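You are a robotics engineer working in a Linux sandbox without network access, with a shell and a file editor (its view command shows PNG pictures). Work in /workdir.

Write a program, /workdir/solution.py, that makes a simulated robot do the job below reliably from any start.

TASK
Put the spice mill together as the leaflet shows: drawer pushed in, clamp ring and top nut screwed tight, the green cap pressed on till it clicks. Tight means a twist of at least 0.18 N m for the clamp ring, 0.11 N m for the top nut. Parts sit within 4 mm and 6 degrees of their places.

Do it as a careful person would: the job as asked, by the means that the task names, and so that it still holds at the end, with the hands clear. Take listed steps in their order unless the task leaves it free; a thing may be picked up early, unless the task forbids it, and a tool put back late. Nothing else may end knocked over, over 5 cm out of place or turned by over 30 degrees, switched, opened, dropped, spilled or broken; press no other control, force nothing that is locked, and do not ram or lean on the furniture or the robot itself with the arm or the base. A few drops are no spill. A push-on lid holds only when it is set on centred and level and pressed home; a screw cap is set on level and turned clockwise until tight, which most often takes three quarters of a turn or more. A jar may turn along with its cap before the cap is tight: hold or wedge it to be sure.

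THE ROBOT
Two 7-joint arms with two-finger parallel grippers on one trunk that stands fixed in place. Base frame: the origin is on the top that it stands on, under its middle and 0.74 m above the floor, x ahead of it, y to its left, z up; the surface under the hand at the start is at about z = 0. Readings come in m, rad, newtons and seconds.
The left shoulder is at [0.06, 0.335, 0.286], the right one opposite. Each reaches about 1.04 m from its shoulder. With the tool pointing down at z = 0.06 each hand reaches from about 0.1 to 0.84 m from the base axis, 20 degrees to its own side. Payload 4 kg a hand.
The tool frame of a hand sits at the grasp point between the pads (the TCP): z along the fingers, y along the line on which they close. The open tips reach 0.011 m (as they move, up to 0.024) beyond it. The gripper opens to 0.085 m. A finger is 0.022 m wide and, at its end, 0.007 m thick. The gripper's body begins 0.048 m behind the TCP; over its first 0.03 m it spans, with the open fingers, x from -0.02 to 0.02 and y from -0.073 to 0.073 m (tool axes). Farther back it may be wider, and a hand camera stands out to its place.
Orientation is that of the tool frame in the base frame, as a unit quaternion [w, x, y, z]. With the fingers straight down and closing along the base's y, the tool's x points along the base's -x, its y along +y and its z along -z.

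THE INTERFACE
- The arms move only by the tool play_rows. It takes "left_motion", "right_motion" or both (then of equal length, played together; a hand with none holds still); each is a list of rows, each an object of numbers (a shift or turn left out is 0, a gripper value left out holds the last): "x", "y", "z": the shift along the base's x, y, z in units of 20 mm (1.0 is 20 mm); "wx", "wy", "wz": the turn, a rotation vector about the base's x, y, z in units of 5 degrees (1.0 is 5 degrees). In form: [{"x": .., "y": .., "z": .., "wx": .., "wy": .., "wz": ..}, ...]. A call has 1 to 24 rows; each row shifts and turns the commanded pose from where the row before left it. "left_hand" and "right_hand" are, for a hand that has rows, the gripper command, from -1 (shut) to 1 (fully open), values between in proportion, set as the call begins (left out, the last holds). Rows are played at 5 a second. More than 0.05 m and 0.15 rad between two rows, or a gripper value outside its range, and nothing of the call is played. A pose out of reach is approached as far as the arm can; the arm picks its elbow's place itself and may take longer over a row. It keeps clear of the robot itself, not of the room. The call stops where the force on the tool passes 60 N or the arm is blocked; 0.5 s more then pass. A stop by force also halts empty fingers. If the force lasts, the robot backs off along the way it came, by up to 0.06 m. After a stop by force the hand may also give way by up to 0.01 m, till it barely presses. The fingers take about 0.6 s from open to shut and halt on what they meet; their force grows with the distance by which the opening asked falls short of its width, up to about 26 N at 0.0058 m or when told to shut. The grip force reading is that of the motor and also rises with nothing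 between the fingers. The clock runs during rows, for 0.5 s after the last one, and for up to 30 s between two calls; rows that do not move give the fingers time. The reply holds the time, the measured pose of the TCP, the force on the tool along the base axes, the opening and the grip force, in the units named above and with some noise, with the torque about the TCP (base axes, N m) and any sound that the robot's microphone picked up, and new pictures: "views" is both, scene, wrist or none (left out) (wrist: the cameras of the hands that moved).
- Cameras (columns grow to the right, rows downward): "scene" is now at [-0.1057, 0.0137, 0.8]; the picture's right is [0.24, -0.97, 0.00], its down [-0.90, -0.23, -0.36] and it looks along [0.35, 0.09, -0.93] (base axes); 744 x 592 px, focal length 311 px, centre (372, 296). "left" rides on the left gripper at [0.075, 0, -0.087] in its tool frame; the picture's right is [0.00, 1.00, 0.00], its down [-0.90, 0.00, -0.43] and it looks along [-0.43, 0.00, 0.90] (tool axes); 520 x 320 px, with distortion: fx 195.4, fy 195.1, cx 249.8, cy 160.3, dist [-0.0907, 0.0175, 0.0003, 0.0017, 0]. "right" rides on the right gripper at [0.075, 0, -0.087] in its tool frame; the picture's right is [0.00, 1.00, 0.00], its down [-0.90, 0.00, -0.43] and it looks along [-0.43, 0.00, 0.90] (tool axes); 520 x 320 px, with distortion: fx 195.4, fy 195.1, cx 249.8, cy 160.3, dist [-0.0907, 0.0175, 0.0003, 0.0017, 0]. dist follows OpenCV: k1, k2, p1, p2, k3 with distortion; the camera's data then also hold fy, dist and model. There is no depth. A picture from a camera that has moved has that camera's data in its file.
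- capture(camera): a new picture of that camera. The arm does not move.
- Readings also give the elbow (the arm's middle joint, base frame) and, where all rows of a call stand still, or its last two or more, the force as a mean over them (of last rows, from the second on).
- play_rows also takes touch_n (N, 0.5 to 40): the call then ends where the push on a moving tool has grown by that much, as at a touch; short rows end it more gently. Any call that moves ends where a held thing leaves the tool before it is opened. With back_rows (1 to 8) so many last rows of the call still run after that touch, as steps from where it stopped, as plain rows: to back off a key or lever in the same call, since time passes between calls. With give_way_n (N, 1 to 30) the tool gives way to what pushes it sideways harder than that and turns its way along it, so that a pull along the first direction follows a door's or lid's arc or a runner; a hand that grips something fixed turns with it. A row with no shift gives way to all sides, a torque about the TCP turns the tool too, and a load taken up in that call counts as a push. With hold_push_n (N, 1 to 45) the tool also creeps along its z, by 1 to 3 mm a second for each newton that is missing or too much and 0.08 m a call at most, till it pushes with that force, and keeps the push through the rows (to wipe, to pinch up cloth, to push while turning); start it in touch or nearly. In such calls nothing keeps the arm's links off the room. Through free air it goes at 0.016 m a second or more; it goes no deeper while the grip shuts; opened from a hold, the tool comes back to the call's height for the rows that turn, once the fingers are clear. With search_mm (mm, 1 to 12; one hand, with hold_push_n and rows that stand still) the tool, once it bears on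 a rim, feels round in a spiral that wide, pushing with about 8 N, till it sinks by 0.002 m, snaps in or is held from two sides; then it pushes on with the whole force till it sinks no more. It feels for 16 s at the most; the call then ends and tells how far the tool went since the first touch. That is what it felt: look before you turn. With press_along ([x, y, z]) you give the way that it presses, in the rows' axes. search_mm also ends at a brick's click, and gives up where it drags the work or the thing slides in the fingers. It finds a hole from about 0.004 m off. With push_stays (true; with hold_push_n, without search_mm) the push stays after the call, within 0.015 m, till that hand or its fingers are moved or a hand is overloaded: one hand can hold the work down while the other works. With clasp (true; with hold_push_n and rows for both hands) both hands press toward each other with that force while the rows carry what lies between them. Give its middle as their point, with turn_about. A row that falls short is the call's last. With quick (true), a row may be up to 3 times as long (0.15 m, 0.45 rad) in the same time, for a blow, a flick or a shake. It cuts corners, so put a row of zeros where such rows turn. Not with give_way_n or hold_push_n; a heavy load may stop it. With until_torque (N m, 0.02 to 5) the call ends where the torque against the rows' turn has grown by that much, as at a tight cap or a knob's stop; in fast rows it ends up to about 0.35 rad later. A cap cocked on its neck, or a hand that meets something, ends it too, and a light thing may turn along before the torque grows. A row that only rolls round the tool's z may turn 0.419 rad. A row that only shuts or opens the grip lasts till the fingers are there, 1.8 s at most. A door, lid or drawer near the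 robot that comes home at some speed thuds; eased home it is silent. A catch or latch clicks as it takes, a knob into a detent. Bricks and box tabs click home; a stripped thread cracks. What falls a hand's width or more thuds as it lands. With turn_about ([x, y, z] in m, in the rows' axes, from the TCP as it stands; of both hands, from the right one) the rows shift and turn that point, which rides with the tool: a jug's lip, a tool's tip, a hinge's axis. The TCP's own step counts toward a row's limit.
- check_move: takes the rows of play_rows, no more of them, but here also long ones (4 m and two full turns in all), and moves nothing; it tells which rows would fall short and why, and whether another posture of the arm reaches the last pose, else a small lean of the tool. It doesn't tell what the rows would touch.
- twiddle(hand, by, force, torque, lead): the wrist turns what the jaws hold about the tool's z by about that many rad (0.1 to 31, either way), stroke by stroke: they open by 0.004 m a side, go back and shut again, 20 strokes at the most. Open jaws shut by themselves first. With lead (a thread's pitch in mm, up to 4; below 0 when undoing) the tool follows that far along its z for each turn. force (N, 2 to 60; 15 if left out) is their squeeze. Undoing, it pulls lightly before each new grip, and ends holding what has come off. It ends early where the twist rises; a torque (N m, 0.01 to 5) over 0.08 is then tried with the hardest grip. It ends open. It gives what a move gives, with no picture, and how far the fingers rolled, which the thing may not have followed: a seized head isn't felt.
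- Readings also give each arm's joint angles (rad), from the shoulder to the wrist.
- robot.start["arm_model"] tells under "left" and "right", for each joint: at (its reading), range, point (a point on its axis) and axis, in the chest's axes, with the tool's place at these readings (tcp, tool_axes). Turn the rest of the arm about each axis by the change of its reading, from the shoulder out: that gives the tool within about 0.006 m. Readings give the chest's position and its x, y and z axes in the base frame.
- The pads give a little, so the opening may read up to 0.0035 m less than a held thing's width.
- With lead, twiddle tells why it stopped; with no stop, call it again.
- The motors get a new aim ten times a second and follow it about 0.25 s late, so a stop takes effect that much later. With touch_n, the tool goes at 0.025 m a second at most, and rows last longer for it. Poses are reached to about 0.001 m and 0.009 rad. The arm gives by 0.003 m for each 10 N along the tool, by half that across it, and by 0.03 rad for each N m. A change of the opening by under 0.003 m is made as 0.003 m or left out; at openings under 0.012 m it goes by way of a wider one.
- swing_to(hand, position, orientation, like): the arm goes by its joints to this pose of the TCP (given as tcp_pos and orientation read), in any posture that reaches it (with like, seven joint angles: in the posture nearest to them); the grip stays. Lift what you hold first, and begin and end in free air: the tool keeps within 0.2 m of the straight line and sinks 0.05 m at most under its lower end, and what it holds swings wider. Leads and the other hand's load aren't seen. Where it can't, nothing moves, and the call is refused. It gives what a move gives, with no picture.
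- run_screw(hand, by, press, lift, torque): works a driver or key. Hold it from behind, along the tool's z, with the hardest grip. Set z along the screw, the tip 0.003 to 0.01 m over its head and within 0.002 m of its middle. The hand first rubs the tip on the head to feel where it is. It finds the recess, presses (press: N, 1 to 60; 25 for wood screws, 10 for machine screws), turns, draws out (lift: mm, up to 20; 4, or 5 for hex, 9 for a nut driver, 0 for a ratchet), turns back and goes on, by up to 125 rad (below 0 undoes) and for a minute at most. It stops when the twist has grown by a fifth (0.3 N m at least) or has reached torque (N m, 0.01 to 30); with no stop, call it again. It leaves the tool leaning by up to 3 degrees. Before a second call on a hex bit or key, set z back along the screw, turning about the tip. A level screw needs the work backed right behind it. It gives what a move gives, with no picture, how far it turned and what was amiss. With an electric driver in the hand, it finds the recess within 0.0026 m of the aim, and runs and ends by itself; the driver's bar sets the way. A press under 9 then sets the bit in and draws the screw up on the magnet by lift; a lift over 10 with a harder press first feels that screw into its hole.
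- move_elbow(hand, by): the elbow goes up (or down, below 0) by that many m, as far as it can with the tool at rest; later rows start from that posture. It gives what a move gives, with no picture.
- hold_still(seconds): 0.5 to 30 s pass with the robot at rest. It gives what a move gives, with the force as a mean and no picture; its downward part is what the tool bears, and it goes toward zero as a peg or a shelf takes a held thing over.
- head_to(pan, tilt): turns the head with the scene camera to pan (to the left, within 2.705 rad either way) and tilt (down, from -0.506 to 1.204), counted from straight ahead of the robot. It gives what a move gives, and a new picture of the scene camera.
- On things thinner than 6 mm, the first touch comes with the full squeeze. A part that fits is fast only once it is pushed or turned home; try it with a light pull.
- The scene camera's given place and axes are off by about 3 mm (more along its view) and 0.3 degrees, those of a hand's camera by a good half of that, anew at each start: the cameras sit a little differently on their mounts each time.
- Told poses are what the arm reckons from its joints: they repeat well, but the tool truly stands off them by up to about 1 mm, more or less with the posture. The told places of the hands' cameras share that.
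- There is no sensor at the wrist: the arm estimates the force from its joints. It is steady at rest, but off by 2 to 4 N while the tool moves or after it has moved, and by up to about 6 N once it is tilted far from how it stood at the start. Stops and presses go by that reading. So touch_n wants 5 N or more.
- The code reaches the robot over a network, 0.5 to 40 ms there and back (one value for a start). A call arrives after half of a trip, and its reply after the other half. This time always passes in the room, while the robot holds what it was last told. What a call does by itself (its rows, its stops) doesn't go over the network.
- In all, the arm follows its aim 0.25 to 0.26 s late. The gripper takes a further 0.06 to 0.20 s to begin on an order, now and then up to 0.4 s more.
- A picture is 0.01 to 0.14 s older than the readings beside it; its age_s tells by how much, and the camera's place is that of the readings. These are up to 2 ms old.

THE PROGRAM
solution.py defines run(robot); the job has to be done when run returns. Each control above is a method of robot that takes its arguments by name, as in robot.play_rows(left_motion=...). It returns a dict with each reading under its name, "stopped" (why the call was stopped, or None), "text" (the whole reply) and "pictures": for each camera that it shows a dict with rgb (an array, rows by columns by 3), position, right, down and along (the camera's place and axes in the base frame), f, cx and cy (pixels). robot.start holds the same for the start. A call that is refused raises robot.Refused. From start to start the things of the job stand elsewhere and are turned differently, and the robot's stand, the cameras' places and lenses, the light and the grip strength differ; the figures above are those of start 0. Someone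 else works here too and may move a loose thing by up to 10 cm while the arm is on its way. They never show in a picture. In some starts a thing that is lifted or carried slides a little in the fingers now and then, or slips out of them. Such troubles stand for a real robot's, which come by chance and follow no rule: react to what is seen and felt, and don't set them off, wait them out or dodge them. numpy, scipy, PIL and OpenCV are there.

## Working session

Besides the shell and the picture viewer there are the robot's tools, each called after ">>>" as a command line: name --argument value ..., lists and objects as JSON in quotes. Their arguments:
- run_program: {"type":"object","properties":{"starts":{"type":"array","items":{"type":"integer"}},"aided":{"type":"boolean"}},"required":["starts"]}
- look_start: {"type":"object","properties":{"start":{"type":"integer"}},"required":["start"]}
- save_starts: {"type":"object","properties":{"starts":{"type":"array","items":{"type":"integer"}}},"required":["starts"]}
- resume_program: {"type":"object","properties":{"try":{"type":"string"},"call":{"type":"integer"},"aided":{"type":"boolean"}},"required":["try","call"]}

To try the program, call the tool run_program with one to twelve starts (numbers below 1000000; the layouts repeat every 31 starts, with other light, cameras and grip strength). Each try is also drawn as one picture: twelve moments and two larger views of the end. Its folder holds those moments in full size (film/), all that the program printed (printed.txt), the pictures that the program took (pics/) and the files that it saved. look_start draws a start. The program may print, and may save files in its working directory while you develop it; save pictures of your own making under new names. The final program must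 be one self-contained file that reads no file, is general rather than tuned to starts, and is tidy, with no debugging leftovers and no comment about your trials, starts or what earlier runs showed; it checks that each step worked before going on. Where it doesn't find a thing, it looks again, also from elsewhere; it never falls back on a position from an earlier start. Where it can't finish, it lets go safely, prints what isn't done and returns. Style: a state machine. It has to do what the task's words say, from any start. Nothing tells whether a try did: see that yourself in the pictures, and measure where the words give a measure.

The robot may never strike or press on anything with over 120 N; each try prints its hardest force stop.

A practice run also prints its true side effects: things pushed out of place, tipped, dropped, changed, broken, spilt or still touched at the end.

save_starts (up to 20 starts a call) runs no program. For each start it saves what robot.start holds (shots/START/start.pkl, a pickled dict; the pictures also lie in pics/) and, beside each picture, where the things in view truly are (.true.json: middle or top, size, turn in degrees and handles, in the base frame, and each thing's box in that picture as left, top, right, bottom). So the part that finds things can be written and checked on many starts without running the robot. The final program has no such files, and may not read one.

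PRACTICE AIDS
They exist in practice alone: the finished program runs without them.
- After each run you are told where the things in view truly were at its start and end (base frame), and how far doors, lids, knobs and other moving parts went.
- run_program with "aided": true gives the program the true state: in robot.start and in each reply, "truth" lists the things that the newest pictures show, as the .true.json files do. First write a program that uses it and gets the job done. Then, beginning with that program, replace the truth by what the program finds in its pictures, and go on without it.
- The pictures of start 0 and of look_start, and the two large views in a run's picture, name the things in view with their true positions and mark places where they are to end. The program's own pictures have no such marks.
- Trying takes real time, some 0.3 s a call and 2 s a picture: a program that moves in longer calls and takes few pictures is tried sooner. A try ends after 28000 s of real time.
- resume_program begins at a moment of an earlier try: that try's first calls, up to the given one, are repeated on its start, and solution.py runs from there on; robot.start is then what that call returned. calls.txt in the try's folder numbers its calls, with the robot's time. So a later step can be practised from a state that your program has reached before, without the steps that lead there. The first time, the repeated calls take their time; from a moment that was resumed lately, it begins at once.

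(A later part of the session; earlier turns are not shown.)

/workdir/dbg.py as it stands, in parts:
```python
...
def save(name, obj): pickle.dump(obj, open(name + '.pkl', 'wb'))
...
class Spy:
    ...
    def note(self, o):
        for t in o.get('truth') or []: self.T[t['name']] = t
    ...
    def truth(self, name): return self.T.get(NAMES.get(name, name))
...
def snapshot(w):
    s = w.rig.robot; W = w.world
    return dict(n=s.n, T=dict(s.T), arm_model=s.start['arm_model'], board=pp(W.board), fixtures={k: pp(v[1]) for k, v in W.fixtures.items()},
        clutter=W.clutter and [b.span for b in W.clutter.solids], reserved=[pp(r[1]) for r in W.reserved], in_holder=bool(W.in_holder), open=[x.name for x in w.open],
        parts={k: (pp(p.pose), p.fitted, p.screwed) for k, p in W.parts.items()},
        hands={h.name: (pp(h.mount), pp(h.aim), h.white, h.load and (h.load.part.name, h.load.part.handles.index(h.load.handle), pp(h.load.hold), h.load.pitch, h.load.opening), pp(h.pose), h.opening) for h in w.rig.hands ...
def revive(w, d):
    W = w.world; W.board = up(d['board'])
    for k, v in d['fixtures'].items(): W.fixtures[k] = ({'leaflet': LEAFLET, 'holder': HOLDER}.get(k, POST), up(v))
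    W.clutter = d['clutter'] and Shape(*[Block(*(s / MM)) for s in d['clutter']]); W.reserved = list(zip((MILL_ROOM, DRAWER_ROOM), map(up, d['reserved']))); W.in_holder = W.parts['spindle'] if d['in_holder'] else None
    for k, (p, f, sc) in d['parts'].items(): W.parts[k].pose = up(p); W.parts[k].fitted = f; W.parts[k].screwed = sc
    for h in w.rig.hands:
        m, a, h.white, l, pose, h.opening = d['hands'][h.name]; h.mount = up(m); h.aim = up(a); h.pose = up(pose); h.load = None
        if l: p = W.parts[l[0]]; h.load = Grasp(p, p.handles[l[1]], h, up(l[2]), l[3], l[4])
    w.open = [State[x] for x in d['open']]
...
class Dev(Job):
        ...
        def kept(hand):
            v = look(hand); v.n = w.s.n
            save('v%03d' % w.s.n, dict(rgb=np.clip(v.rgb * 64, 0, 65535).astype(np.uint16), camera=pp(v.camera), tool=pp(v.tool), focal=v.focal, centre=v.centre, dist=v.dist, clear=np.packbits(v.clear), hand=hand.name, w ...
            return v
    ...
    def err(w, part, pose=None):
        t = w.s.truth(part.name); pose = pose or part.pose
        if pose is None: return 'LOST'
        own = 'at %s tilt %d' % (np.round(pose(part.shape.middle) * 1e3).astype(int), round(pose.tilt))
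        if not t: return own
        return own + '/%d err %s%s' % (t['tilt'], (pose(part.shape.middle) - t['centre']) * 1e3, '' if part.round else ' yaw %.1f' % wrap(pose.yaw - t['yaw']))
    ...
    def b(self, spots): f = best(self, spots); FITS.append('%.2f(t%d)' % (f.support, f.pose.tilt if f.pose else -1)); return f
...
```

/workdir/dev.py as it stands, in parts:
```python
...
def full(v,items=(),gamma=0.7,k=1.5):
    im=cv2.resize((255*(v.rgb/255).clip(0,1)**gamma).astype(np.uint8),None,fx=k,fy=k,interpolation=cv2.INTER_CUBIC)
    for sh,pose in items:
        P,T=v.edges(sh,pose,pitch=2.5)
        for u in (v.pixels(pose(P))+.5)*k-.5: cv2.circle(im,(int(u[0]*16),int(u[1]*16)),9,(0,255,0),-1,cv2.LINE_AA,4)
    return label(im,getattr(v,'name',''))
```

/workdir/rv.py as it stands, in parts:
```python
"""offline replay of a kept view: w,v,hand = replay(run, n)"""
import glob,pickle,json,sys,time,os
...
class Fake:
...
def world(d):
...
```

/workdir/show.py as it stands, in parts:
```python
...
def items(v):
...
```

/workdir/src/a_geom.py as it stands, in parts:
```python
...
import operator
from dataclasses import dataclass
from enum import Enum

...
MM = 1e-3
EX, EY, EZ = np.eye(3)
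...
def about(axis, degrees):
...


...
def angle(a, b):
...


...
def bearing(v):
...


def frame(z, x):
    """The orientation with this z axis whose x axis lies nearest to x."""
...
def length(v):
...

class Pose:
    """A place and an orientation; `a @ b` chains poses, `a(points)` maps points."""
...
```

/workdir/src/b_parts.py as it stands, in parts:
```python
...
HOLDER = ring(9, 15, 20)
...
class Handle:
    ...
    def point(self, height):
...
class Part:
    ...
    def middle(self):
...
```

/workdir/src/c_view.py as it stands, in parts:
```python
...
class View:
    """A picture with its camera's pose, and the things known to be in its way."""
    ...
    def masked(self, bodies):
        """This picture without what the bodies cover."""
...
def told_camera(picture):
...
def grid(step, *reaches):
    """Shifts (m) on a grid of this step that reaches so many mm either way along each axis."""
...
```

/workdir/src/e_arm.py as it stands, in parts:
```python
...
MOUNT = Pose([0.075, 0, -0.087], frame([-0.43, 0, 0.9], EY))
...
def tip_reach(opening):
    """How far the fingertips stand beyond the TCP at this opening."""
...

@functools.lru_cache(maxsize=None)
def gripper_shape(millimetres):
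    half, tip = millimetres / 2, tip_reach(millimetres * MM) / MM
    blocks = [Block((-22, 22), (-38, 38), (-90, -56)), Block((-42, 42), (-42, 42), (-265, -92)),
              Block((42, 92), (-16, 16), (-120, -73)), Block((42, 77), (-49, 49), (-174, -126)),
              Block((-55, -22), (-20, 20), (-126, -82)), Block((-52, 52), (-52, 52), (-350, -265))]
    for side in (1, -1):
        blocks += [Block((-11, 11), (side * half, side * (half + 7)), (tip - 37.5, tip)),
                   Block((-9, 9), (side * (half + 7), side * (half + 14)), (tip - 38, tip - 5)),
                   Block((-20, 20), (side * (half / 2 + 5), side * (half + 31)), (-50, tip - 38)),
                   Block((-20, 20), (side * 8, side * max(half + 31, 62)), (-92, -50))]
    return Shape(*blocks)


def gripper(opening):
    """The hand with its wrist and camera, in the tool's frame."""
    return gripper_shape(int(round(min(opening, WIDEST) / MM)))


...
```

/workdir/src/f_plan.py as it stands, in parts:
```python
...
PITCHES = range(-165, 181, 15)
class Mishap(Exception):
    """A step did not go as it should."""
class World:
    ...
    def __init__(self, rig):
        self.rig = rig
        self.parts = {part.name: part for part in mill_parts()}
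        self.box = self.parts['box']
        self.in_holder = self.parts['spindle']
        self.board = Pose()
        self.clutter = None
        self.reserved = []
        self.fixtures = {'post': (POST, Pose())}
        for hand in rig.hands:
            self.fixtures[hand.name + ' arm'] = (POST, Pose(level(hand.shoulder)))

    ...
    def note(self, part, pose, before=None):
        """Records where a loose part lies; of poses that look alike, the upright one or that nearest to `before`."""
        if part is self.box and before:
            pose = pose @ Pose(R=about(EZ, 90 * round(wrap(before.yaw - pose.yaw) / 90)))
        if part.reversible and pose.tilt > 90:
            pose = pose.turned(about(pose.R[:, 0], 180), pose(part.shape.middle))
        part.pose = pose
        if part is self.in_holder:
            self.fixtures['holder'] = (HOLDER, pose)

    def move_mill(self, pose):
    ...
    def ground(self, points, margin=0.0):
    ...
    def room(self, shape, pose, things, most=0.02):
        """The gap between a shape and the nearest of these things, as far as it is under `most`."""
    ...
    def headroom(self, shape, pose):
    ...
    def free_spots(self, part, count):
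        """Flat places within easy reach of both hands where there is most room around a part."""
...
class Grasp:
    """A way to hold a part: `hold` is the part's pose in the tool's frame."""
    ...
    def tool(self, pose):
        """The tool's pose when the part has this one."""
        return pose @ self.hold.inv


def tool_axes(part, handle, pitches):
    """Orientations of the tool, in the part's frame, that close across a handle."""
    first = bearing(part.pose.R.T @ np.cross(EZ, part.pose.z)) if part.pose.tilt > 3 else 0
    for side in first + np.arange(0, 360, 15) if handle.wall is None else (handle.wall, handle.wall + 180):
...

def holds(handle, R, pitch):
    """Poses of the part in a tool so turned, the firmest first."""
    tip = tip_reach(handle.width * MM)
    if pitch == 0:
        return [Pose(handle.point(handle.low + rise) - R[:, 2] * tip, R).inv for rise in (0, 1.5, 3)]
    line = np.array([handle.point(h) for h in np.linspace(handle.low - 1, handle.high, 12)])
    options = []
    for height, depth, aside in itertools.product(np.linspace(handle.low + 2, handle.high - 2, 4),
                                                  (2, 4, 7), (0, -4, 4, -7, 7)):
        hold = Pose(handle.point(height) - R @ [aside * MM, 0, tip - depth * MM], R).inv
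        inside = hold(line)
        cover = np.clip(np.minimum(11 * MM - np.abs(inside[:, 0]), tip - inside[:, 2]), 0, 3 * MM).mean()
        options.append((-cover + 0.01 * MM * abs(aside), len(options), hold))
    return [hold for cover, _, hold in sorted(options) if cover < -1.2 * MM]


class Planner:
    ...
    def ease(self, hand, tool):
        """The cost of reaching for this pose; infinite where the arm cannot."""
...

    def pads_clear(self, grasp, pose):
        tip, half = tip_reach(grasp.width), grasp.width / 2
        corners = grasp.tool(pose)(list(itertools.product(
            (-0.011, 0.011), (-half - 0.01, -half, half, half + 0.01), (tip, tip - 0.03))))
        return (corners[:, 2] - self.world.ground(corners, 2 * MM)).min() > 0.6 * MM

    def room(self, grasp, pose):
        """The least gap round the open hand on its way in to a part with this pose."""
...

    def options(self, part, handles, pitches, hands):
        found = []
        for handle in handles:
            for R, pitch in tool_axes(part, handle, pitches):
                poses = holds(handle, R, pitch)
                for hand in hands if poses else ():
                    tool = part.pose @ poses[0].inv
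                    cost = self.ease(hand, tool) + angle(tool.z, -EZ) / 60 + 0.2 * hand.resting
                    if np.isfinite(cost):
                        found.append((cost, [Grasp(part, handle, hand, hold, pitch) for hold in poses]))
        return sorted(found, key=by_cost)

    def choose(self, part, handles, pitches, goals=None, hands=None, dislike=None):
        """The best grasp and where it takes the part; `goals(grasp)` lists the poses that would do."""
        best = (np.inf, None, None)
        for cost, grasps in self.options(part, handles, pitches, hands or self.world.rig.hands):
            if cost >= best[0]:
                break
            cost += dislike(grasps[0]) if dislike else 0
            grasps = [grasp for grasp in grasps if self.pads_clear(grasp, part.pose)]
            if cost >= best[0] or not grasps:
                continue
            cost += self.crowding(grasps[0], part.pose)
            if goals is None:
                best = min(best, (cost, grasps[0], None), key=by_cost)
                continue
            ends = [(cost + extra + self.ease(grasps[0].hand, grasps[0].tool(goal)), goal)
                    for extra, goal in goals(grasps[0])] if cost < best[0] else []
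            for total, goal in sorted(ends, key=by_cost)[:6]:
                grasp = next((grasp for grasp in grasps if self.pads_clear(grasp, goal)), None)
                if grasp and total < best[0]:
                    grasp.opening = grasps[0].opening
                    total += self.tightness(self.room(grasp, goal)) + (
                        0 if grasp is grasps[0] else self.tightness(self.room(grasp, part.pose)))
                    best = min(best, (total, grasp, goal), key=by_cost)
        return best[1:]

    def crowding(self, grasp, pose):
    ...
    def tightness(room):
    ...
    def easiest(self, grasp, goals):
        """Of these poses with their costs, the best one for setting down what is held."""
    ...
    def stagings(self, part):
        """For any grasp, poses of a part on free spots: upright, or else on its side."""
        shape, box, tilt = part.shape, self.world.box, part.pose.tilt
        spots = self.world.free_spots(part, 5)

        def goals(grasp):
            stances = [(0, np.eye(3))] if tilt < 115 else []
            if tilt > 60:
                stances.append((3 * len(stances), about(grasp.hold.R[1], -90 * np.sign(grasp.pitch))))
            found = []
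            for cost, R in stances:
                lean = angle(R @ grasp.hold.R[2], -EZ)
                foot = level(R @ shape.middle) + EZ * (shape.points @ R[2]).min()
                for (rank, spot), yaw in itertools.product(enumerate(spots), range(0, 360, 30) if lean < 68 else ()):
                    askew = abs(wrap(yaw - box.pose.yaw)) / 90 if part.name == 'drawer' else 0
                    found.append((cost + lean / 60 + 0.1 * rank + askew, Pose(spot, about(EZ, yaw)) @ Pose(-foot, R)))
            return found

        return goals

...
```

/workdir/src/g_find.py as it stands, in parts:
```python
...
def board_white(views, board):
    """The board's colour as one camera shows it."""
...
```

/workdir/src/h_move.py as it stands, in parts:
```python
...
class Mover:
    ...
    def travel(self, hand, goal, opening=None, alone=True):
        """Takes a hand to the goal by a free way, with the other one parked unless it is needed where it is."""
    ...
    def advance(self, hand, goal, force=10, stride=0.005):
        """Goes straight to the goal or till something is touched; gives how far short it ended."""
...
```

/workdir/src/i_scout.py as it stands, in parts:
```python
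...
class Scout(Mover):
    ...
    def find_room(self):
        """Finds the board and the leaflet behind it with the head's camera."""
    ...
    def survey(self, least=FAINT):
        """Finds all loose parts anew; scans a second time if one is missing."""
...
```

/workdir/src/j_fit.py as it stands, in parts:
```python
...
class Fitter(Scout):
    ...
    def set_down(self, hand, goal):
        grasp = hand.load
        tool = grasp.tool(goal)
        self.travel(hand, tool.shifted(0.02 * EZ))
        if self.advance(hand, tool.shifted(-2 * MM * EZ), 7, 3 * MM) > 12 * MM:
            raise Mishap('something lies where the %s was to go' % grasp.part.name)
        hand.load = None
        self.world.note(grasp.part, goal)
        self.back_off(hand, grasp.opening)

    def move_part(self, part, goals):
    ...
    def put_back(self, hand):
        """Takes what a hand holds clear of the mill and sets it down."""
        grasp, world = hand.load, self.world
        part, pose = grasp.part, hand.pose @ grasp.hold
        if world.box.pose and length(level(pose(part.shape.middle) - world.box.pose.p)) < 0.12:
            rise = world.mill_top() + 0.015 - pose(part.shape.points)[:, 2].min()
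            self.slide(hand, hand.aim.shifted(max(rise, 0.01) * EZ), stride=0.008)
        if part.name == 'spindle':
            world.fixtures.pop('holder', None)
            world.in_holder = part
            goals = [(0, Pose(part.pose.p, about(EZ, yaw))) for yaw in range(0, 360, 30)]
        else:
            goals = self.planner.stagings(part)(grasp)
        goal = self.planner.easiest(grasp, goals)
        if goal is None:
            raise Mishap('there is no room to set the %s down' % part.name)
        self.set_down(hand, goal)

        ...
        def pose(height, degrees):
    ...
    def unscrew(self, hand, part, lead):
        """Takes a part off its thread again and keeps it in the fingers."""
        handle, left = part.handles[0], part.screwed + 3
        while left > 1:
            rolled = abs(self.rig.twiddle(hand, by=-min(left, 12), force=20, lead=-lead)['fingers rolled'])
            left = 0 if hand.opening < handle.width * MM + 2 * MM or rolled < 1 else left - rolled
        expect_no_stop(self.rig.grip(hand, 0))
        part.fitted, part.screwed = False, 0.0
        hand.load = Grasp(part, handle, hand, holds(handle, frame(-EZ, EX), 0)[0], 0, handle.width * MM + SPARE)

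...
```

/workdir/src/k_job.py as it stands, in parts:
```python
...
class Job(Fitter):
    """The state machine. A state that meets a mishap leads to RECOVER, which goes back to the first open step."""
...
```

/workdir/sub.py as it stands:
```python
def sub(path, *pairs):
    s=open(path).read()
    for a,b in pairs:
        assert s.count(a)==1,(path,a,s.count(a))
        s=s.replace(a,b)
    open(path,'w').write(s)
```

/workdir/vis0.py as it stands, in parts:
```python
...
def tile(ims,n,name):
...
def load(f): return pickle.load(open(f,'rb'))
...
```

```bash
cd /workdir && mkdir -p worlds && cat > tsv.py <<'E'
"""production survey on kept pictures -> worlds/S.pkl"""
from rv import *
def TR(s):
    T={}
    for c in ['scene','left','right']:
        for t in json.load(open(f'shots/{s%31}/pics/000_{c}.true.json'))['things']: T[t['name']]=t
    return T
def data(s):
    vs=[]
    if s<31:
        T=TR(s)
        for h in('left','right'):
            for k in range(4):
                p,o=load(f'runs/008_start{s}/sv{k}{h}.pkl'); v=View(p); v.hand=h
                tool=Pose(o[h+'_tcp_pos'],told_camera(p).R@MOUNT.R.T); v.tool=tool
                v=v.masked([tool(b.corners) for b in gripper(.085).solids if b.span[2,1]>-0.065]); vs.append(v)
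                for t in o.get('truth') or []: T[t['name']]=t
        return vs,View(load(f'runs/008_start{s}/scene.pkl')[0]),T
    d=glob.glob(f'runs/*_start{s}/T0.pkl')[0][:-7]
    for h in('left','right'):
        for k in range(5): v=kept(f'{d}/sv{k}{h}'); v.hand=h; vs.append(v)
    return vs,kept(d+'/scene'),load(d+'/T0.pkl')
if __name__=='__main__':
  for s in eval(sys.argv[1]):
    vs,sc,T=data(s); sp=Spy(Fake()); sp.T=T; w=Dev(sp); W=w.world; t0=time.time()
    for h in w.rig.hands: h.pose=h.aim=h.rest
    w.rig.overview=lambda pan: sc
    w.find_room()
    for h in w.rig.hands:
        own=[v for v in vs if v.hand==h.name]; h.white=board_white(own,W.board)
        for v in own: v.white=h.white
    n=[0]
    def scan(): n[0]+=1; return vs if n[0]==1 else []
    w.scan=scan; Job.survey(w); o=[]
    for p in W.parts.values():
        t=sp.truth(p.name)
        if p.pose is None or not t or length(p.middle-t['centre'])>0.006 or abs(p.pose.tilt-t['tilt'])>6: o.append(p.name+' '+w.err(p))
    print(s,'%.0fs'%(time.time()-t0),'; '.join(o),flush=True); save('worlds/%d'%s,snapshot(w))
E
time ./both tsv.py "[0,1,2,5,7,13,31]" "[33,35,36,40,43,44,45]"
```

```text
0 71s 
1 32s 
2 34s top nut at [ 137 -268    9] tilt 0/90 err [-2.1  3.6 -5.5]
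5 70s top nut at [188 -69   9] tilt 0/33 err [ 0.3  0.1 -6.5]
7 49s 
13 45s burr ring at [193 402  21] tilt 38/29 err [ 3.6 -2.9  3.5]; cap at [ 160 -215    7] tilt 0/134 err [-2.7  0.6 -1.5]
31 45s 
33 36s top nut at [ 137 -273    9] tilt 0/90 err [-2.4 -1.1 -5.5]
35 159s 
36 44s top nut at [189 -68   9] tilt 0/33 err [ 0.6  1.  -6.5]
40 38s 
43 48s top nut at [ 158 -409   15] tilt 23/33 err [-1.5  2.8 -0.2]; cap at [ 139 -207    7] tilt 0/90 err [-2.5  0.4 -1.5]
44 47s burr ring at [195 405  18] tilt 39/29 err [ 6.4 -0.   0.4]; cap at [ 160 -216    7] tilt 0/134 err [-3.3  0.4 -1.5]
45 50s 
real	7m4.554s
user	12m38.480s
sys	0m8.136s
```

```bash
cd /workdir && python3 - <<'E'
from sub import sub
sub('src/a_geom.py',("from dataclasses import dataclass\n","from dataclasses import dataclass, replace\n"))
sub('src/f_plan.py',
('''        return pose @ self.hold.inv

''','''        return pose @ self.hold.inv

    def shifted(self, shift):
        return replace(self, hold=self.hold.shifted(shift))

'''),
('''def holds(handle, R, pitch):
    """Poses of the part in a tool so turned, the firmest first."""
    tip = tip_reach(handle.width * MM)
    if pitch == 0:
        return [Pose(handle.point(handle.low + rise) - R[:, 2] * tip, R).inv for rise in (0, 1.5, 3)]
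    line = np.array([handle.point(h) for h in np.linspace(handle.low - 1, handle.high, 12)])
    options = []
    for height, depth, aside in itertools.product(np.linspace(handle.low + 2, handle.high - 2, 4),
                                                  (2, 4, 7), (0, -4, 4, -7, 7)):
        hold = Pose(handle.point(height) - R @ [aside * MM, 0, tip - depth * MM], R).inv
        inside = hold(line)
        cover = np.clip(np.minimum(11 * MM - np.abs(inside[:, 0]), tip - inside[:, 2]), 0, 3 * MM).mean()
        options.append((-cover + 0.01 * MM * abs(aside), len(options), hold))
    return [hold for cover, _, hold in sorted(options) if cover < -1.2 * MM]
''','''def plain_hold(handle, R):
    """The part's pose in a tool so turned whose fingertips are at the handle's lower end."""
    return Pose(handle.point(handle.low) - R[:, 2] * tip_reach(handle.width * MM), R).inv


def other_holds(handle, R, pitch):
    """Shifts from the plain hold that leave enough of the handle between the pads, and how weak each is."""
    if pitch == 0:
        return np.outer([0, 1.5 * MM, 3 * MM], EZ), np.zeros(3)
    line = np.outer(np.linspace(-1, handle.high - handle.low, 12), R[2]) * MM
    shifts = grid(1, 10, 0, 8) - 4 * MM * EZ - line.mean(0)
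    inside = (line + shifts[:, None]) / MM
    cover = np.clip(np.minimum(11 - np.abs(inside[..., 0]), -inside[..., 2]), 0, 3.5).mean(1)
    weakness = 0.4 * (3.5 - cover) + 0.01 * np.linalg.norm(inside.mean(1) + 6 * EZ, axis=1)
    order = [k for k in np.argsort(weakness) if cover[k] > 1.5]
    return shifts[order], weakness[order]
'''),
('''    def pads_clear(self, grasp, pose):
        tip, half = tip_reach(grasp.width), grasp.width / 2
        corners = grasp.tool(pose)(list(itertools.product(
            (-0.011, 0.011), (-half - 0.01, -half, half, half + 0.01), (tip, tip - 0.03))))
        return (corners[:, 2] - self.world.ground(corners, 2 * MM)).min() > 0.6 * MM
''','''    def pads_clear(self, grasp, shifts, pose):
        """For each of these shifts of a part in the fingers, whether the pads stay off the ground."""
        tip, half = tip_reach(grasp.width), grasp.width / 2
        corners = list(itertools.product((-0.011, 0.011), (-half - 0.01, -half, half, half + 0.01), (tip, tip - 0.03)))
        corners = grasp.tool(pose)(corners - shifts[:, None])
        return (corners[..., 2] - self.world.ground(corners, 2 * MM)).min(1) > 0.6 * MM
'''),
('''    def options(self, part, handles, pitches, hands):
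        found = []
        for handle in handles:
            for R, pitch in tool_axes(part, handle, pitches):
                poses = holds(handle, R, pitch)
                for hand in hands if poses else ():
                    tool = part.pose @ poses[0].inv
                    cost = self.ease(hand, tool) + angle(tool.z, -EZ) / 60 + 0.2 * hand.resting
                    if np.isfinite(cost):
                        found.append((cost, [Grasp(part, handle, hand, hold, pitch) for hold in poses]))
        return sorted(found, key=by_cost)

    def choose(self, part, handles, pitches, goals=None, hands=None, dislike=None):
        """The best grasp and where it takes the part; `goals(grasp)` lists the poses that would do."""
        best = (np.inf, None, None)
        for cost, grasps in self.options(part, handles, pitches, hands or self.world.rig.hands):
            if cost >= best[0]:
                break
            cost += dislike(grasps[0]) if dislike else 0
            grasps = [grasp for grasp in grasps if self.pads_clear(grasp, part.pose)]
            if cost >= best[0] or not grasps:
                continue
            cost += self.crowding(grasps[0], part.pose)
            if goals is None:
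                best = min(best, (cost, grasps[0], None), key=by_cost)
                continue
            ends = [(cost + extra + self.ease(grasps[0].hand, grasps[0].tool(goal)), goal)
                    for extra, goal in goals(grasps[0])] if cost < best[0] else []
            for total, goal in sorted(ends, key=by_cost)[:6]:
                grasp = next((grasp for grasp in grasps if self.pads_clear(grasp, goal)), None)
                if grasp and total < best[0]:
                    grasp.opening = grasps[0].opening
                    total += self.tightness(self.room(grasp, goal)) + (
                        0 if grasp is grasps[0] else self.tightness(self.room(grasp, part.pose)))
                    best = min(best, (total, grasp, goal), key=by_cost)
        return best[1:]
''','''    def options(self, part, handles, pitches):
        """Grasps within reach, the easiest first."""
        found = []
        for handle, hand in itertools.product(handles, self.world.rig.hands):
            for R, pitch in tool_axes(part, handle, pitches):
                grasp = Grasp(part, handle, hand, plain_hold(handle, R), pitch)
                tool = grasp.tool(part.pose)
                found.append((self.ease(hand, tool) + angle(tool.z, -EZ) / 60 + 0.2 * hand.resting, grasp))
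        return sorted(found, key=by_cost)

    def choose(self, part, handles, pitches, goals=None):
        """The best grasp and where it takes the part; `goals(grasp)` lists the poses that would do, with their costs."""
        best = (np.inf, None, None)
        for cost, plain in self.options(part, handles, pitches):
            if cost >= best[0]:
                break
            shifts, weakness = other_holds(plain.handle, plain.hold.R.T, plain.pitch)
            clear = self.pads_clear(plain, shifts, part.pose)
            shifts, weakness = shifts[clear], weakness[clear]
            if not clear.any():
                continue
            firmest = plain.shifted(shifts[0])
            crowding = self.crowding(firmest, part.pose)
            if goals is None:
                best = min(best, (cost + crowding, firmest, None), key=by_cost)
            elif cost + crowding + weakness[0] < best[0]:
                ends = []
                for extra, goal in goals(firmest):
                    total = cost + extra + self.ease(plain.hand, firmest.tool(goal))
                    if total < best[0]:
                        ends += [(total + weakness[k], plain.shifted(shifts[k]), goal)
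                                 for k in np.flatnonzero(self.pads_clear(plain, shifts, goal))[:1]]
                for total, grasp, goal in sorted(ends, key=by_cost)[:8]:
                    if total + crowding < best[0]:
                        total += self.crowding(grasp, part.pose) + self.tightness(self.room(grasp, goal))
                        best = min(best, (total, grasp, goal), key=by_cost)
        return best[1:]
'''),
('''        """For any grasp, poses of a part on free spots: upright, or else on its side."""
        shape, box, tilt = part.shape, self.world.box, part.pose.tilt
        spots = self.world.free_spots(part, 5)

        def goals(grasp):
            stances = [(0, np.eye(3))] if tilt < 115 else []
            if tilt > 60:
                stances.append((3 * len(stances), about(grasp.hold.R[1], -90 * np.sign(grasp.pitch))))
            found = []
            for cost, R in stances:
                lean = angle(R @ grasp.hold.R[2], -EZ)
''','''        """For any grasp, poses of a part on free spots: upright, so nearly that it rights itself, or else on its side."""
        shape, box = part.shape, self.world.box
        if part.name == 'spindle':
            return lambda grasp: [(0, Pose(self.world.holder.p, about(EZ, yaw))) for yaw in range(0, 360, 30)]
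        spots = self.world.free_spots(part, 5)
        tipping = bearing([shape.middle[2], shape.points[shape.points[:, 2] < MM, 0].max()]) * part.round
        stances = [(0, 0)] + [(tilt / 25, tilt) for tilt in (15, 30) if tilt < tipping - 20] + [(4, 90)] * (part.pose.tilt > 60)

        def goals(grasp):
            found = []
            for cost, tilt in stances if grasp.pitch else stances[:1]:
                R = about(grasp.hold.R[1], -tilt * np.sign(grasp.pitch))
                lean = angle(R @ grasp.hold.R[2], -EZ)
'''),
('''        self.in_holder = self.parts['spindle']
''','''        self.in_holder = self.parts['spindle']
        self.holder = None
'''),
('''            self.fixtures['holder'] = (HOLDER, pose)
''','''            self.holder = Pose(pose.p)
            self.fixtures['holder'] = (HOLDER, self.holder)
'''),
)
sub('src/j_fit.py',
('''        grasp = hand.load
        tool = grasp.tool(goal)
        self.travel(hand, tool.shifted(0.02 * EZ))
        if self.advance(hand, tool.shifted(-2 * MM * EZ), 7, 3 * MM) > 12 * MM:
            raise Mishap('something lies where the %s was to go' % grasp.part.name)
        hand.load = None
''','''        grasp = hand.load
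        tool = grasp.tool(goal)
        self.travel(hand, tool.shifted(0.025 * EZ))
        if self.advance(hand, tool.shifted(-2 * MM * EZ), 7, 3 * MM) > 12 * MM:
            raise Mishap('something lies where the %s was to go' % grasp.part.name)
        hand.load = None
        if grasp.part.name == 'spindle':
            self.world.in_holder = grasp.part
'''),
('''        if part.name == 'spindle':
            world.fixtures.pop('holder', None)
            world.in_holder = part
            goals = [(0, Pose(part.pose.p, about(EZ, yaw))) for yaw in range(0, 360, 30)]
        else:
            goals = self.planner.stagings(part)(grasp)
        goal = self.planner.easiest(grasp, goals)
''','''        goal = self.planner.easiest(grasp, self.planner.stagings(part)(grasp))
'''),
("holds(handle, frame(-EZ, EX), 0)[0], 0","plain_hold(handle, frame(-EZ, EX)), 0"),
)
sub('dbg.py',("W.in_holder = W.parts['spindle'] if d['in_holder'] else None","W.in_holder = W.parts['spindle'] if d['in_holder'] else None; W.holder = W.fixtures.get('holder', [0, None])[1]"))
E
cat > t.py <<'E'
from tp import *
def chain(W,P,p):
    o=[]
    for k in range(4):
        g=P.choose(p,p.fitting_handles,[0])[0] if p.pose.tilt<2 or p is W.in_holder else None
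        if g: return o
        t0=time.time(); g,goal=P.choose(p,p.handles,PITCHES,P.stagings(p))
        if not g: return o+['NONE']
        tip=tip_reach(g.width); mid=g.hold(g.handle.point((g.handle.low+g.handle.high)/2))
        o.append('%s%d>%d(x%.0f d%.0f %.0fs)'%(g.hand.name[0],g.pitch,round(goal.tilt),mid[0]*1e3,(tip-mid[2])*1e3,time.time()-t0))
        if goal.tilt<45: goal=Pose(goal(p.shape.middle)*[1,1,0]+W.ground(goal.p)*EZ,about(EZ,goal.yaw))
        if p.name=='spindle': W.in_holder=p
        W.note(p,goal)
    return o+['LOOP']
if __name__=='__main__':
  for s,n,tilt,yaws in eval(sys.argv[1]):
    for yaw in yaws:
        w=world(load('worlds/%d.pkl'%s)); W=w.world; P=w.planner; p=W.parts[n]
        if n=='spindle': W.in_holder=None; c=W.free_spots(p,1)[0]
        else: c=np.array(w.s.truth(n)['centre'])
        R=about(EZ,yaw)@about(EX,tilt); pose=Pose(c-R@p.shape.middle,R); W.note(p,pose.shifted(-W.headroom(p.shape,pose)*EZ))
        print(s,n,tilt,yaw,*chain(W,P,p),flush=True)
E
time ./both t.py "[(0,'cap',180,[0]),(33,'top nut',90,range(0,360,60)),(33,'knob',90,range(0,180,45)),(33,'spindle',94,[0,90])]" "[(43,'cap',90,range(0,360,60)),(44,'cap',134,range(0,360,90)),(36,'top nut',180,[0]),(36,'clamp ring',180,[0]),(36,'thrust washer',90,[0]),(36,'lid',180,[0]),(36,'hopper',180,[0])]"
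```

```text
0 cap 180 0 NONE
33 top nut 90 0 r-135>90(x4 d7 1s) r60>30(x0 d7 4s)
33 top nut 90 60 NONE
33 top nut 90 120 r45>15(x-3 d7 2s)
33 top nut 90 180 r45>15(x2 d3 1s)
33 top nut 90 240 r-120>90(x3 d3 1s) r60>30(x0 d7 4s)
33 top nut 90 300 l-105>90(x-0 d6 1s) r-75>30(x-0 d6 2s)
33 knob 90 0 l105>90(x0 d6 1s) r75>15(x0 d6 2s)
33 knob 90 45 r60>15(x5 d4 1s)
33 knob 90 90 l90>90(x1 d6 0s) r-90>90(x-1 d6 3s) r-90>90(x-1 d6 3s) r-90>90(x-1 d6 3s) LOOP
33 knob 90 135 l90>90(x1 d6 1s) r-90>90(x-1 d6 3s) r-90>90(x-1 d6 3s) r-90>90(x-1 d6 3s) LOOP
33 spindle 94 0 l75>0(x5 d4 0s)
33 spindle 94 90 l75>0(x5 d4 0s)
43 cap 90 0 l105>90(x-6 d2 1s) l75>30(x-3 d3 2s)
43 cap 90 60 l75>30(x-2 d2 1s)
43 cap 90 120 l75>30(x-2 d2 1s)
43 cap 90 180 l-75>90(x-6 d2 1s) l75>30(x-3 d3 2s)
43 cap 90 240 l75>30(x-4 d4 1s)
43 cap 90 300 l105>90(x-2 d5 1s) l75>30(x-3 d3 2s)
44 cap 134 0 l135>90(x-6 d4 1s) r75>30(x-4 d3 2s)
44 cap 134 90 r105>90(x1 d4 2s) r75>30(x-3 d3 2s)
44 cap 134 180 r105>90(x1 d4 1s) r75>30(x-3 d3 2s)
44 cap 134 270 l135>90(x-6 d5 1s) r75>30(x-3 d3 2s)
36 top nut 180 0 r150>90(x1 d4 3s) r75>15(x-2 d5 3s)
36 clamp ring 180 0 r-135>90(x-6 d4 4s) r-60>15(x-0 d7 4s)
36 thrust washer 90 0 l-105>90(x5 d4 1s) r75>30(x-4 d5 3s)
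36 lid 180 0 NONE
36 hopper 180 0 NONE
real	0m46.137s
user	1m28.708s
sys	0m1.301s
```

```bash
cd /workdir && cat > t2.py <<'E'
from t import *
def why(W,P,p):
    from collections import Counter
    c=Counter(); goals=P.stagings(p); print('spots',np.round(np.array(W.free_spots(p,5))*1e3).tolist(), 'at',p.middle*1e3,p.pose.z)
    for cost,g in P.options(p,p.handles,PITCHES):
        k=(g.hand.name[0],g.pitch)
        if not np.isfinite(cost): c[k+('reach',)]+=1; continue
        sh,wk=other_holds(g.handle,g.hold.R.T,g.pitch); cl=P.pads_clear(g,sh,p.pose); sh=sh[cl]
        if not len(sh): c[k+('pads',)]+=1; continue
        f=g.shifted(sh[0])
        if not np.isfinite(P.crowding(f,p.pose)): c[k+('crowd',)]+=1; continue
        for e,goal in goals(f):
            t=round(goal.tilt)
            if not np.isfinite(P.ease(g.hand,f.tool(goal))): c[k+(t,'greach')]+=1; continue
            cl=P.pads_clear(g,sh,goal)
            if not cl.any(): c[k+(t,'gpads')]+=1; continue
            gg=g.shifted(sh[cl][0]); cr=P.crowding(gg,p.pose)
            c[k+(t,'crowd2' if not np.isfinite(cr) else 'groom' if P.room(gg,goal)<1.5*MM else 'OK')]+=1
    print(sorted(c.items(),key=str))
for s,n,tilt,yaw,steps in eval(sys.argv[1]):
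        w=world(load('worlds/%d.pkl'%s)); W=w.world; P=w.planner; p=W.parts[n]
        c=np.array(w.s.truth(n)['centre'])
        R=about(EZ,yaw)@about(EX,tilt); pose=Pose(c-R@p.shape.middle,R); W.note(p,pose.shifted(-W.headroom(p.shape,pose)*EZ))
        for k in range(steps): W.note(p,P.choose(p,p.handles,PITCHES,P.stagings(p))[1])
        print(s,n,tilt,yaw); why(W,P,p)
E
time ./both t2.py "[(0,'cap',180,0,0)]" "[(33,'top nut',90,60,0),(33,'knob',90,90,2)]"
```

```text
0 cap 180 0
spots [[377.0, -92.0, 12.0], [377.0, -172.0, 12.0], [437.0, -192.0, 12.0], [278.0, 148.0, 12.0], [397.0, 128.0, 12.0]] at [ 167.  -113.     6.5] [ 0. -0. -1.]
[(('l', -120, 'crowd'), 5), (('l', -120, 'reach'), 18), (('l', -120, 90, 'gpads'), 37), (('l', -120, 90, 'greach'), 23), (('l', -135, 'crowd'), 5), (('l', -135, 'reach'), 15), (('l', -135, 90, 'gpads'), 134), (('l', -135, 90, 'greach'), 106), (('l', -150, 'crowd'), 7), (('l', -150, 'reach'), 11), (('l', -150, 90, 'gpads'), 177), (('l', -150, 90, 'greach'), 183), (('l', -165, 'crowd'), 6), (('l', -165, 'reach'), 5), (('l', 120, 'crowd'), 6), (('l', 120, 'reach'), 18), (('l', 135, 'crowd'), 7), (('l', 135, 'reach'), 15), (('l', 135, 90, 'gpads'), 63), (('l', 135, 90, 'greach'), 57), (('l', 150, 'crowd'), 6), (('l', 150, 'reach'), 9), (('l', 150, 90, 'gpads'), 256), (('l', 150, 90, 'greach'), 284), (('l', 165, 'crowd'), 4), (('l', 165, 'reach'), 5), (('l', 180, 'reach'), 5), (('r', -120, 'crowd'), 1), (('r', -120, 'reach'), 20), (('r', -120, 90, 'gpads'), 132), (('r', -120, 90, 'greach'), 48), (('r', -135, 'reach'), 21), (('r', -135, 90, 'gpads'), 111), (('r', -135, 90, 'greach'), 69), (('r', -150, 'reach'), 21), (('r', -150, 90, 'gpads'), 89), (('r', -150, 90, 'greach'), 91), (('r', -165, 'crowd'), 3), (('r', -165, 'reach'), 17), (('r',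 120, 'crowd'), 12), (('r', 120, 'reach'), 12), (('r', 135, 'crowd'), 9), (('r', 135, 'reach'), 12), (('r', 135, 90, 'gpads'), 93), (('r', 135, 90, 'greach'), 87), (('r', 150, 'crowd'), 5), (('r', 150, 'reach'), 13), (('r', 150, 90, 'gpads'), 183), (('r', 150, 90, 'greach'), 177), (('r', 165, 'crowd'), 6), (('r', 165, 'reach'), 11), (('r', 180, 'reach'), 24)]
33 top nut 90 60
spots [[329.0, -80.0, 12.0], [289.0, 200.0, 12.0], [329.0, -140.0, 12.0], [189.0, -60.0, 12.0], [369.0, 200.0, 12.0]] at [ 139.  -272.    22.6] [ 0.9 -0.5  0. ]
[(('l', -105, 'crowd'), 2), (('l', -105, 'reach'), 1), (('l', -120, 'reach'), 3), (('l', -135, 'reach'), 3), (('l', -150, 'reach'), 3), (('l', -30, 'reach'), 3), (('l', -45, 'reach'), 3), (('l', -60, 'crowd'), 1), (('l', -60, 'reach'), 2), (('l', -75, 'crowd'), 2), (('l', -75, 'reach'), 1), (('l', -90, 'crowd'), 3), (('l', 105, 'crowd'), 2), (('l', 105, 'reach'), 1), (('l', 120, 'reach'), 3), (('l', 135, 'reach'), 3), (('l', 150, 'reach'), 3), (('l', 30, 'reach'), 3), (('l', 45, 'reach'), 3), (('l', 60, 'crowd'), 1), (('l', 60, 'reach'), 2), (('l', 75, 'crowd'), 2), (('l', 75, 'reach'), 1), (('l', 90, 'crowd'), 3), (('r', -105, 'reach'), 3), (('r', -120, 'reach'), 3), (('r', -135, 'reach'), 3), (('r', -150, 'reach'), 3), (('r', -30, 'reach'), 3), (('r', -45, 'reach'), 3), (('r', -60, 'crowd'), 1), (('r', -60, 'reach'), 2), (('r', -75, 'reach'), 3), (('r', -90, 'reach'), 3), (('r', 105, 'reach'), 3), (('r', 120, 'reach'), 3), (('r', 135, 'reach'), 3), (('r', 150, 'reach'), 3), (('r', 30, 'crowd'), 3), (('r', 45, 'crowd'), 3), (('r', 60, 'crowd'), 1), (('r', 60, 'reach'), 2), (('r', 75, 'reach'), 3), (('r', 90, 'reach'), 3)]
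33 knob 90 90
spots [[329.0, -80.0, 12.0], [289.0, 200.0, 12.0], [329.0, -140.0, 12.0], [189.0, -60.0, 12.0], [369.0, 200.0, 12.0]] at [329.1 -79.7  24.9] [-0.9 -0.5  0. ]
[(('l', -105, 'crowd'), 1), (('l', -105, 90, 'OK'), 81), (('l', -105, 90, 'greach'), 27), (('l', -105, 90, 'groom'), 12), (('l', -120, 'crowd'), 1), (('l', -120, 90, 'OK'), 44), (('l', -120, 90, 'greach'), 36), (('l', -120, 90, 'groom'), 40), (('l', -135, 'crowd'), 1), (('l', -135, 'pads'), 2), (('l', -150, 'crowd'), 3), (('l', -30, 'crowd'), 3), (('l', -45, 'crowd'), 1), (('l', -45, 'pads'), 2), (('l', -60, 0, 'greach'), 101), (('l', -60, 0, 'groom'), 79), (('l', -60, 15, 'OK'), 13), (('l', -60, 15, 'greach'), 73), (('l', -60, 15, 'groom'), 94), (('l', -60, 90, 'OK'), 79), (('l', -60, 90, 'greach'), 76), (('l', -60, 90, 'groom'), 25), (('l', -75, 15, 'greach'), 100), (('l', -75, 15, 'groom'), 80), (('l', -75, 90, 'OK'), 101), (('l', -75, 90, 'greach'), 56), (('l', -75, 90, 'groom'), 23), (('l', -90, 90, 'OK'), 139), (('l', -90, 90, 'greach'), 36), (('l', -90, 90, 'groom'), 5), (('l', 105, 'crowd'), 1), (('l', 105, 90, 'OK'), 69), (('l', 105, 90, 'greach'), 37), (('l', 105, 90, 'groom'), 14), (('l', 120, 'crowd'), 1), (('l', 120, 90, 'OK'), 57), (('l', 120, 90, 'greach'), 50), (('l', 120, 90, 'groom'), 13), (('l', 135, 'crowd'), 1), (('l', 135, 'pads'), 2), (('l', 150, 'crowd'), 3), (('l', 30, 'crowd'), 3), (('l', 45, 'crowd'), 1), (('l', 45, 'pads'), 2), (('l', 60, 0, 'greach'), 114), (('l', 60, 0, 'groom'), 66), (('l', 60, 15, 'OK'), 19), (('l', 60, 15, 'greach'), 94), (('l', 60, 15, 'groom'), 67), (('l', 60, 90, 'OK'), 63), (('l', 60, 90, 'greach'), 52), (('l', 60, 90, 'groom'), 65), (('l', 75, 15, 'greach'), 112), (('l', 75, 15, 'groom'), 68), (('l', 75, 90, 'OK'), 116), (('l', 75, 90, 'greach'), 39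), (('l', 75, 90, 'groom'), 25), (('l', 90, 90, 'OK'), 139), (('l', 90, 90, 'greach'), 36), (('l', 90, 90, 'groom'), 5), (('r', -105, 'crowd'), 1), (('r', -105, 90, 'OK'), 80), (('r', -105, 90, 'greach'), 27), (('r', -105, 90, 'groom'), 13), (('r', -120, 'crowd'), 1), (('r', -120, 90, 'OK'), 44), (('r', -120, 90, 'greach'), 46), (('r', -120, 90, 'groom'), 30), (('r', -135, 'crowd'), 1), (('r', -135, 'pads'), 2), (('r', -150, 'reach'), 3), (('r', -30, 'reach'), 3), (('r', -45, 'reach'), 3), (('r', -60, 'reach'), 3), (('r', -75, 15, 'greach'), 99), (('r', -75, 15, 'groom'), 81), (('r', -75, 90, 'OK'), 113), (('r', -75, 90, 'greach'), 52), (('r', -75, 90, 'groom'), 15), (('r', -90, 90, 'OK'), 136), (('r', -90, 90, 'greach'), 38), (('r', -90, 90, 'groom'), 6), (('r', 105, 'reach'), 3), (('r', 120, 'reach'), 3), (('r', 135, 'reach'), 3), (('r', 150, 'reach'), 3), (('r', 30, 'reach'), 3), (('r', 45, 'reach'), 3), (('r', 60, 'reach'), 3), (('r', 75, 'reach'), 3), (('r', 90, 'reach'), 3)]
real	0m28.011s
user	0m31.484s
sys	0m0.280s
```

```bash
cd /workdir && python3 - <<'E'
from sub import sub
sub('src/f_plan.py',
("if cover[k] > 1.5]","if cover[k] > 1.2]"),
('''            firmest = plain.shifted(shifts[0])
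            crowding = self.crowding(firmest, part.pose)
            if goals is None:
                best = min(best, (cost + crowding, firmest, None), key=by_cost)
            elif cost + crowding + weakness[0] < best[0]:
                ends = []
                for extra, goal in goals(firmest):
                    total = cost + extra + self.ease(plain.hand, firmest.tool(goal))
                    if total < best[0]:
                        ends += [(total + weakness[k], plain.shifted(shifts[k]), goal)
                                 for k in np.flatnonzero(self.pads_clear(plain, shifts, goal))[:1]]
                for total, grasp, goal in sorted(ends, key=by_cost)[:8]:
                    if total + crowding < best[0]:
                        total += self.crowding(grasp, part.pose) + self.tightness(self.room(grasp, goal))
                        best = min(best, (total, grasp, goal), key=by_cost)
        return best[1:]
''','''
            @functools.lru_cache(maxsize=None)
            def take(k):
                grasp = plain.shifted(shifts[k])
                return cost + weakness[k] + self.crowding(grasp, part.pose), grasp

            least, firmest = take(0)
            if goals is None:
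                best = min(best, (least, firmest, None), key=by_cost)
            elif least < best[0]:
                ends = [(extra + self.ease(plain.hand, firmest.tool(goal)), goal) for extra, goal in goals(firmest)]
                for extra, goal in sorted(ends, key=by_cost):
                    clear = least + extra < best[0] and self.pads_clear(plain, shifts, goal)
                    total, grasp = take(np.argmax(clear)) if np.any(clear) else (np.inf, None)
                    if total + extra < best[0]:
                        best = min(best, (total + extra + self.tightness(self.room(grasp, goal)), grasp, goal), key=by_cost)
        return best[1:]
'''),
('''        stances = [(0, 0)] + [(tilt / 25, tilt) for tilt in (15, 30) if tilt < tipping - 20] + [(4, 90)] * (part.pose.tilt > 60)
''','''        stances = [(tilt / 25, tilt) for tilt in (0, 15, 30) if tilt <= max(0, tipping - 20)]
        stances += [(5, 90)] * (part.pose.tilt > 60) + [(5.5, 105)] * (part.pose.tilt > 120)
'''))
E
time ./both t.py "[(0,'cap',180,[0]),(33,'top nut',90,[80,90,100,260,270,280]),(33,'knob',90,range(0,180,45)),(33,'spindle',94,[0,90])]" "[(43,'cap',90,range(0,360,60)),(44,'cap',134,range(0,360,90)),(36,'top nut',180,[0]),(36,'clamp ring',180,[0]),(36,'thrust washer',90,[0]),(36,'lock collar',90,[0]),(36,'burr ring',90,[0]),(36,'crank',95,[0,90]),(36,'drawer',90,[0]),(36,'hopper',66,[0])]"
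```

```text
0 cap 180 0 r165>105(x-4 d3 5s) r90>30(x-5 d4 3s)
33 top nut 90 80 r45>30(x0 d9 1s)
33 top nut 90 90 l-45>15(x3 d7 1s)
33 top nut 90 100 l-45>30(x-0 d9 2s)
33 top nut 90 260 r-135>90(x2 d9 1s) r60>30(x0 d7 4s)
33 top nut 90 270 r-120>90(x-0 d7 1s) r-60>30(x-0 d7 4s)
33 top nut 90 280 l-105>90(x-0 d6 1s) r-75>30(x-0 d6 2s)
33 knob 90 0 l105>90(x0 d6 1s) r75>15(x0 d6 3s)
33 knob 90 45 r60>15(x5 d4 1s)
33 knob 90 90 l90>90(x1 d6 0s) l60>15(x-1 d7 3s)
33 knob 90 135 l-75>90(x-0 d6 1s) r75>15(x0 d6 2s)
33 spindle 94 0 l75>0(x5 d4 0s)
33 spindle 94 90 l75>0(x5 d4 0s)
43 cap 90 0 l105>90(x-6 d2 1s) l75>30(x-3 d3 2s)
43 cap 90 60 l75>30(x-2 d2 1s)
43 cap 90 120 r60>30(x1 d1 1s)
43 cap 90 180 l-75>90(x-6 d2 1s) l75>30(x-3 d3 2s)
43 cap 90 240 l-75>30(x4 d4 1s)
43 cap 90 300 l90>30(x-5 d5 1s)
44 cap 134 0 l135>105(x-4 d5 2s) r90>30(x-4 d3 2s)
44 cap 134 90 r105>90(x1 d4 3s) r75>30(x-3 d3 2s)
44 cap 134 180 r105>90(x1 d4 2s) r75>30(x-3 d3 2s)
44 cap 134 270 l135>90(x-6 d5 2s) r-75>30(x3 d3 2s)
36 top nut 180 0 r165>105(x-1 d11 4s) r90>30(x1 d6 3s)
36 clamp ring 180 0 r-135>90(x-6 d4 5s) r-60>15(x-0 d7 4s)
36 thrust washer 90 0 l-90>90(x-1 d5 1s) r75>30(x-4 d5 3s)
36 lock collar 90 0 l75>30(x-4 d4 2s)
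36 burr ring 90 0 r-30>0(x-4 d7 3s)
36 crank 95 0 r-30>0(x-5 d7 1s)
36 crank 95 90 r45>0(x6 d7 2s)
36 drawer 90 0 l-45>0(x-0 d11 0s) l-15>0(x-0 d12 0s)
36 hopper 66 0 r0>0(x0 d4 5s)
real	1m2.552s
user	1m39.171s
sys	0m1.341s
```

```bash
cd /workdir && cat > t3.py <<'E'
from rv import *
ims=[]
for k in (0,1):
    v=kept('runs/028_start33/sv%dright'%k); w=world(load('worlds/33.pkl')); W=w.world
    ims.append(full(v,[W.fixtures['right arm']],k=1.6))
v=kept('runs/028_start33/scene'); ims.append(cv2.resize(full(v,[W.fixtures['right arm'],W.fixtures['left arm'],W.fixtures['post']],k=1.0),(832,512)))
v=kept('runs/028_start33/cu_knob0'); ims.append(full(v,[W.fixtures['right arm']],k=1.6))
tile(ims,2,'pics/a.png')
E
python3 t3.py
```

```text
(no output)
```

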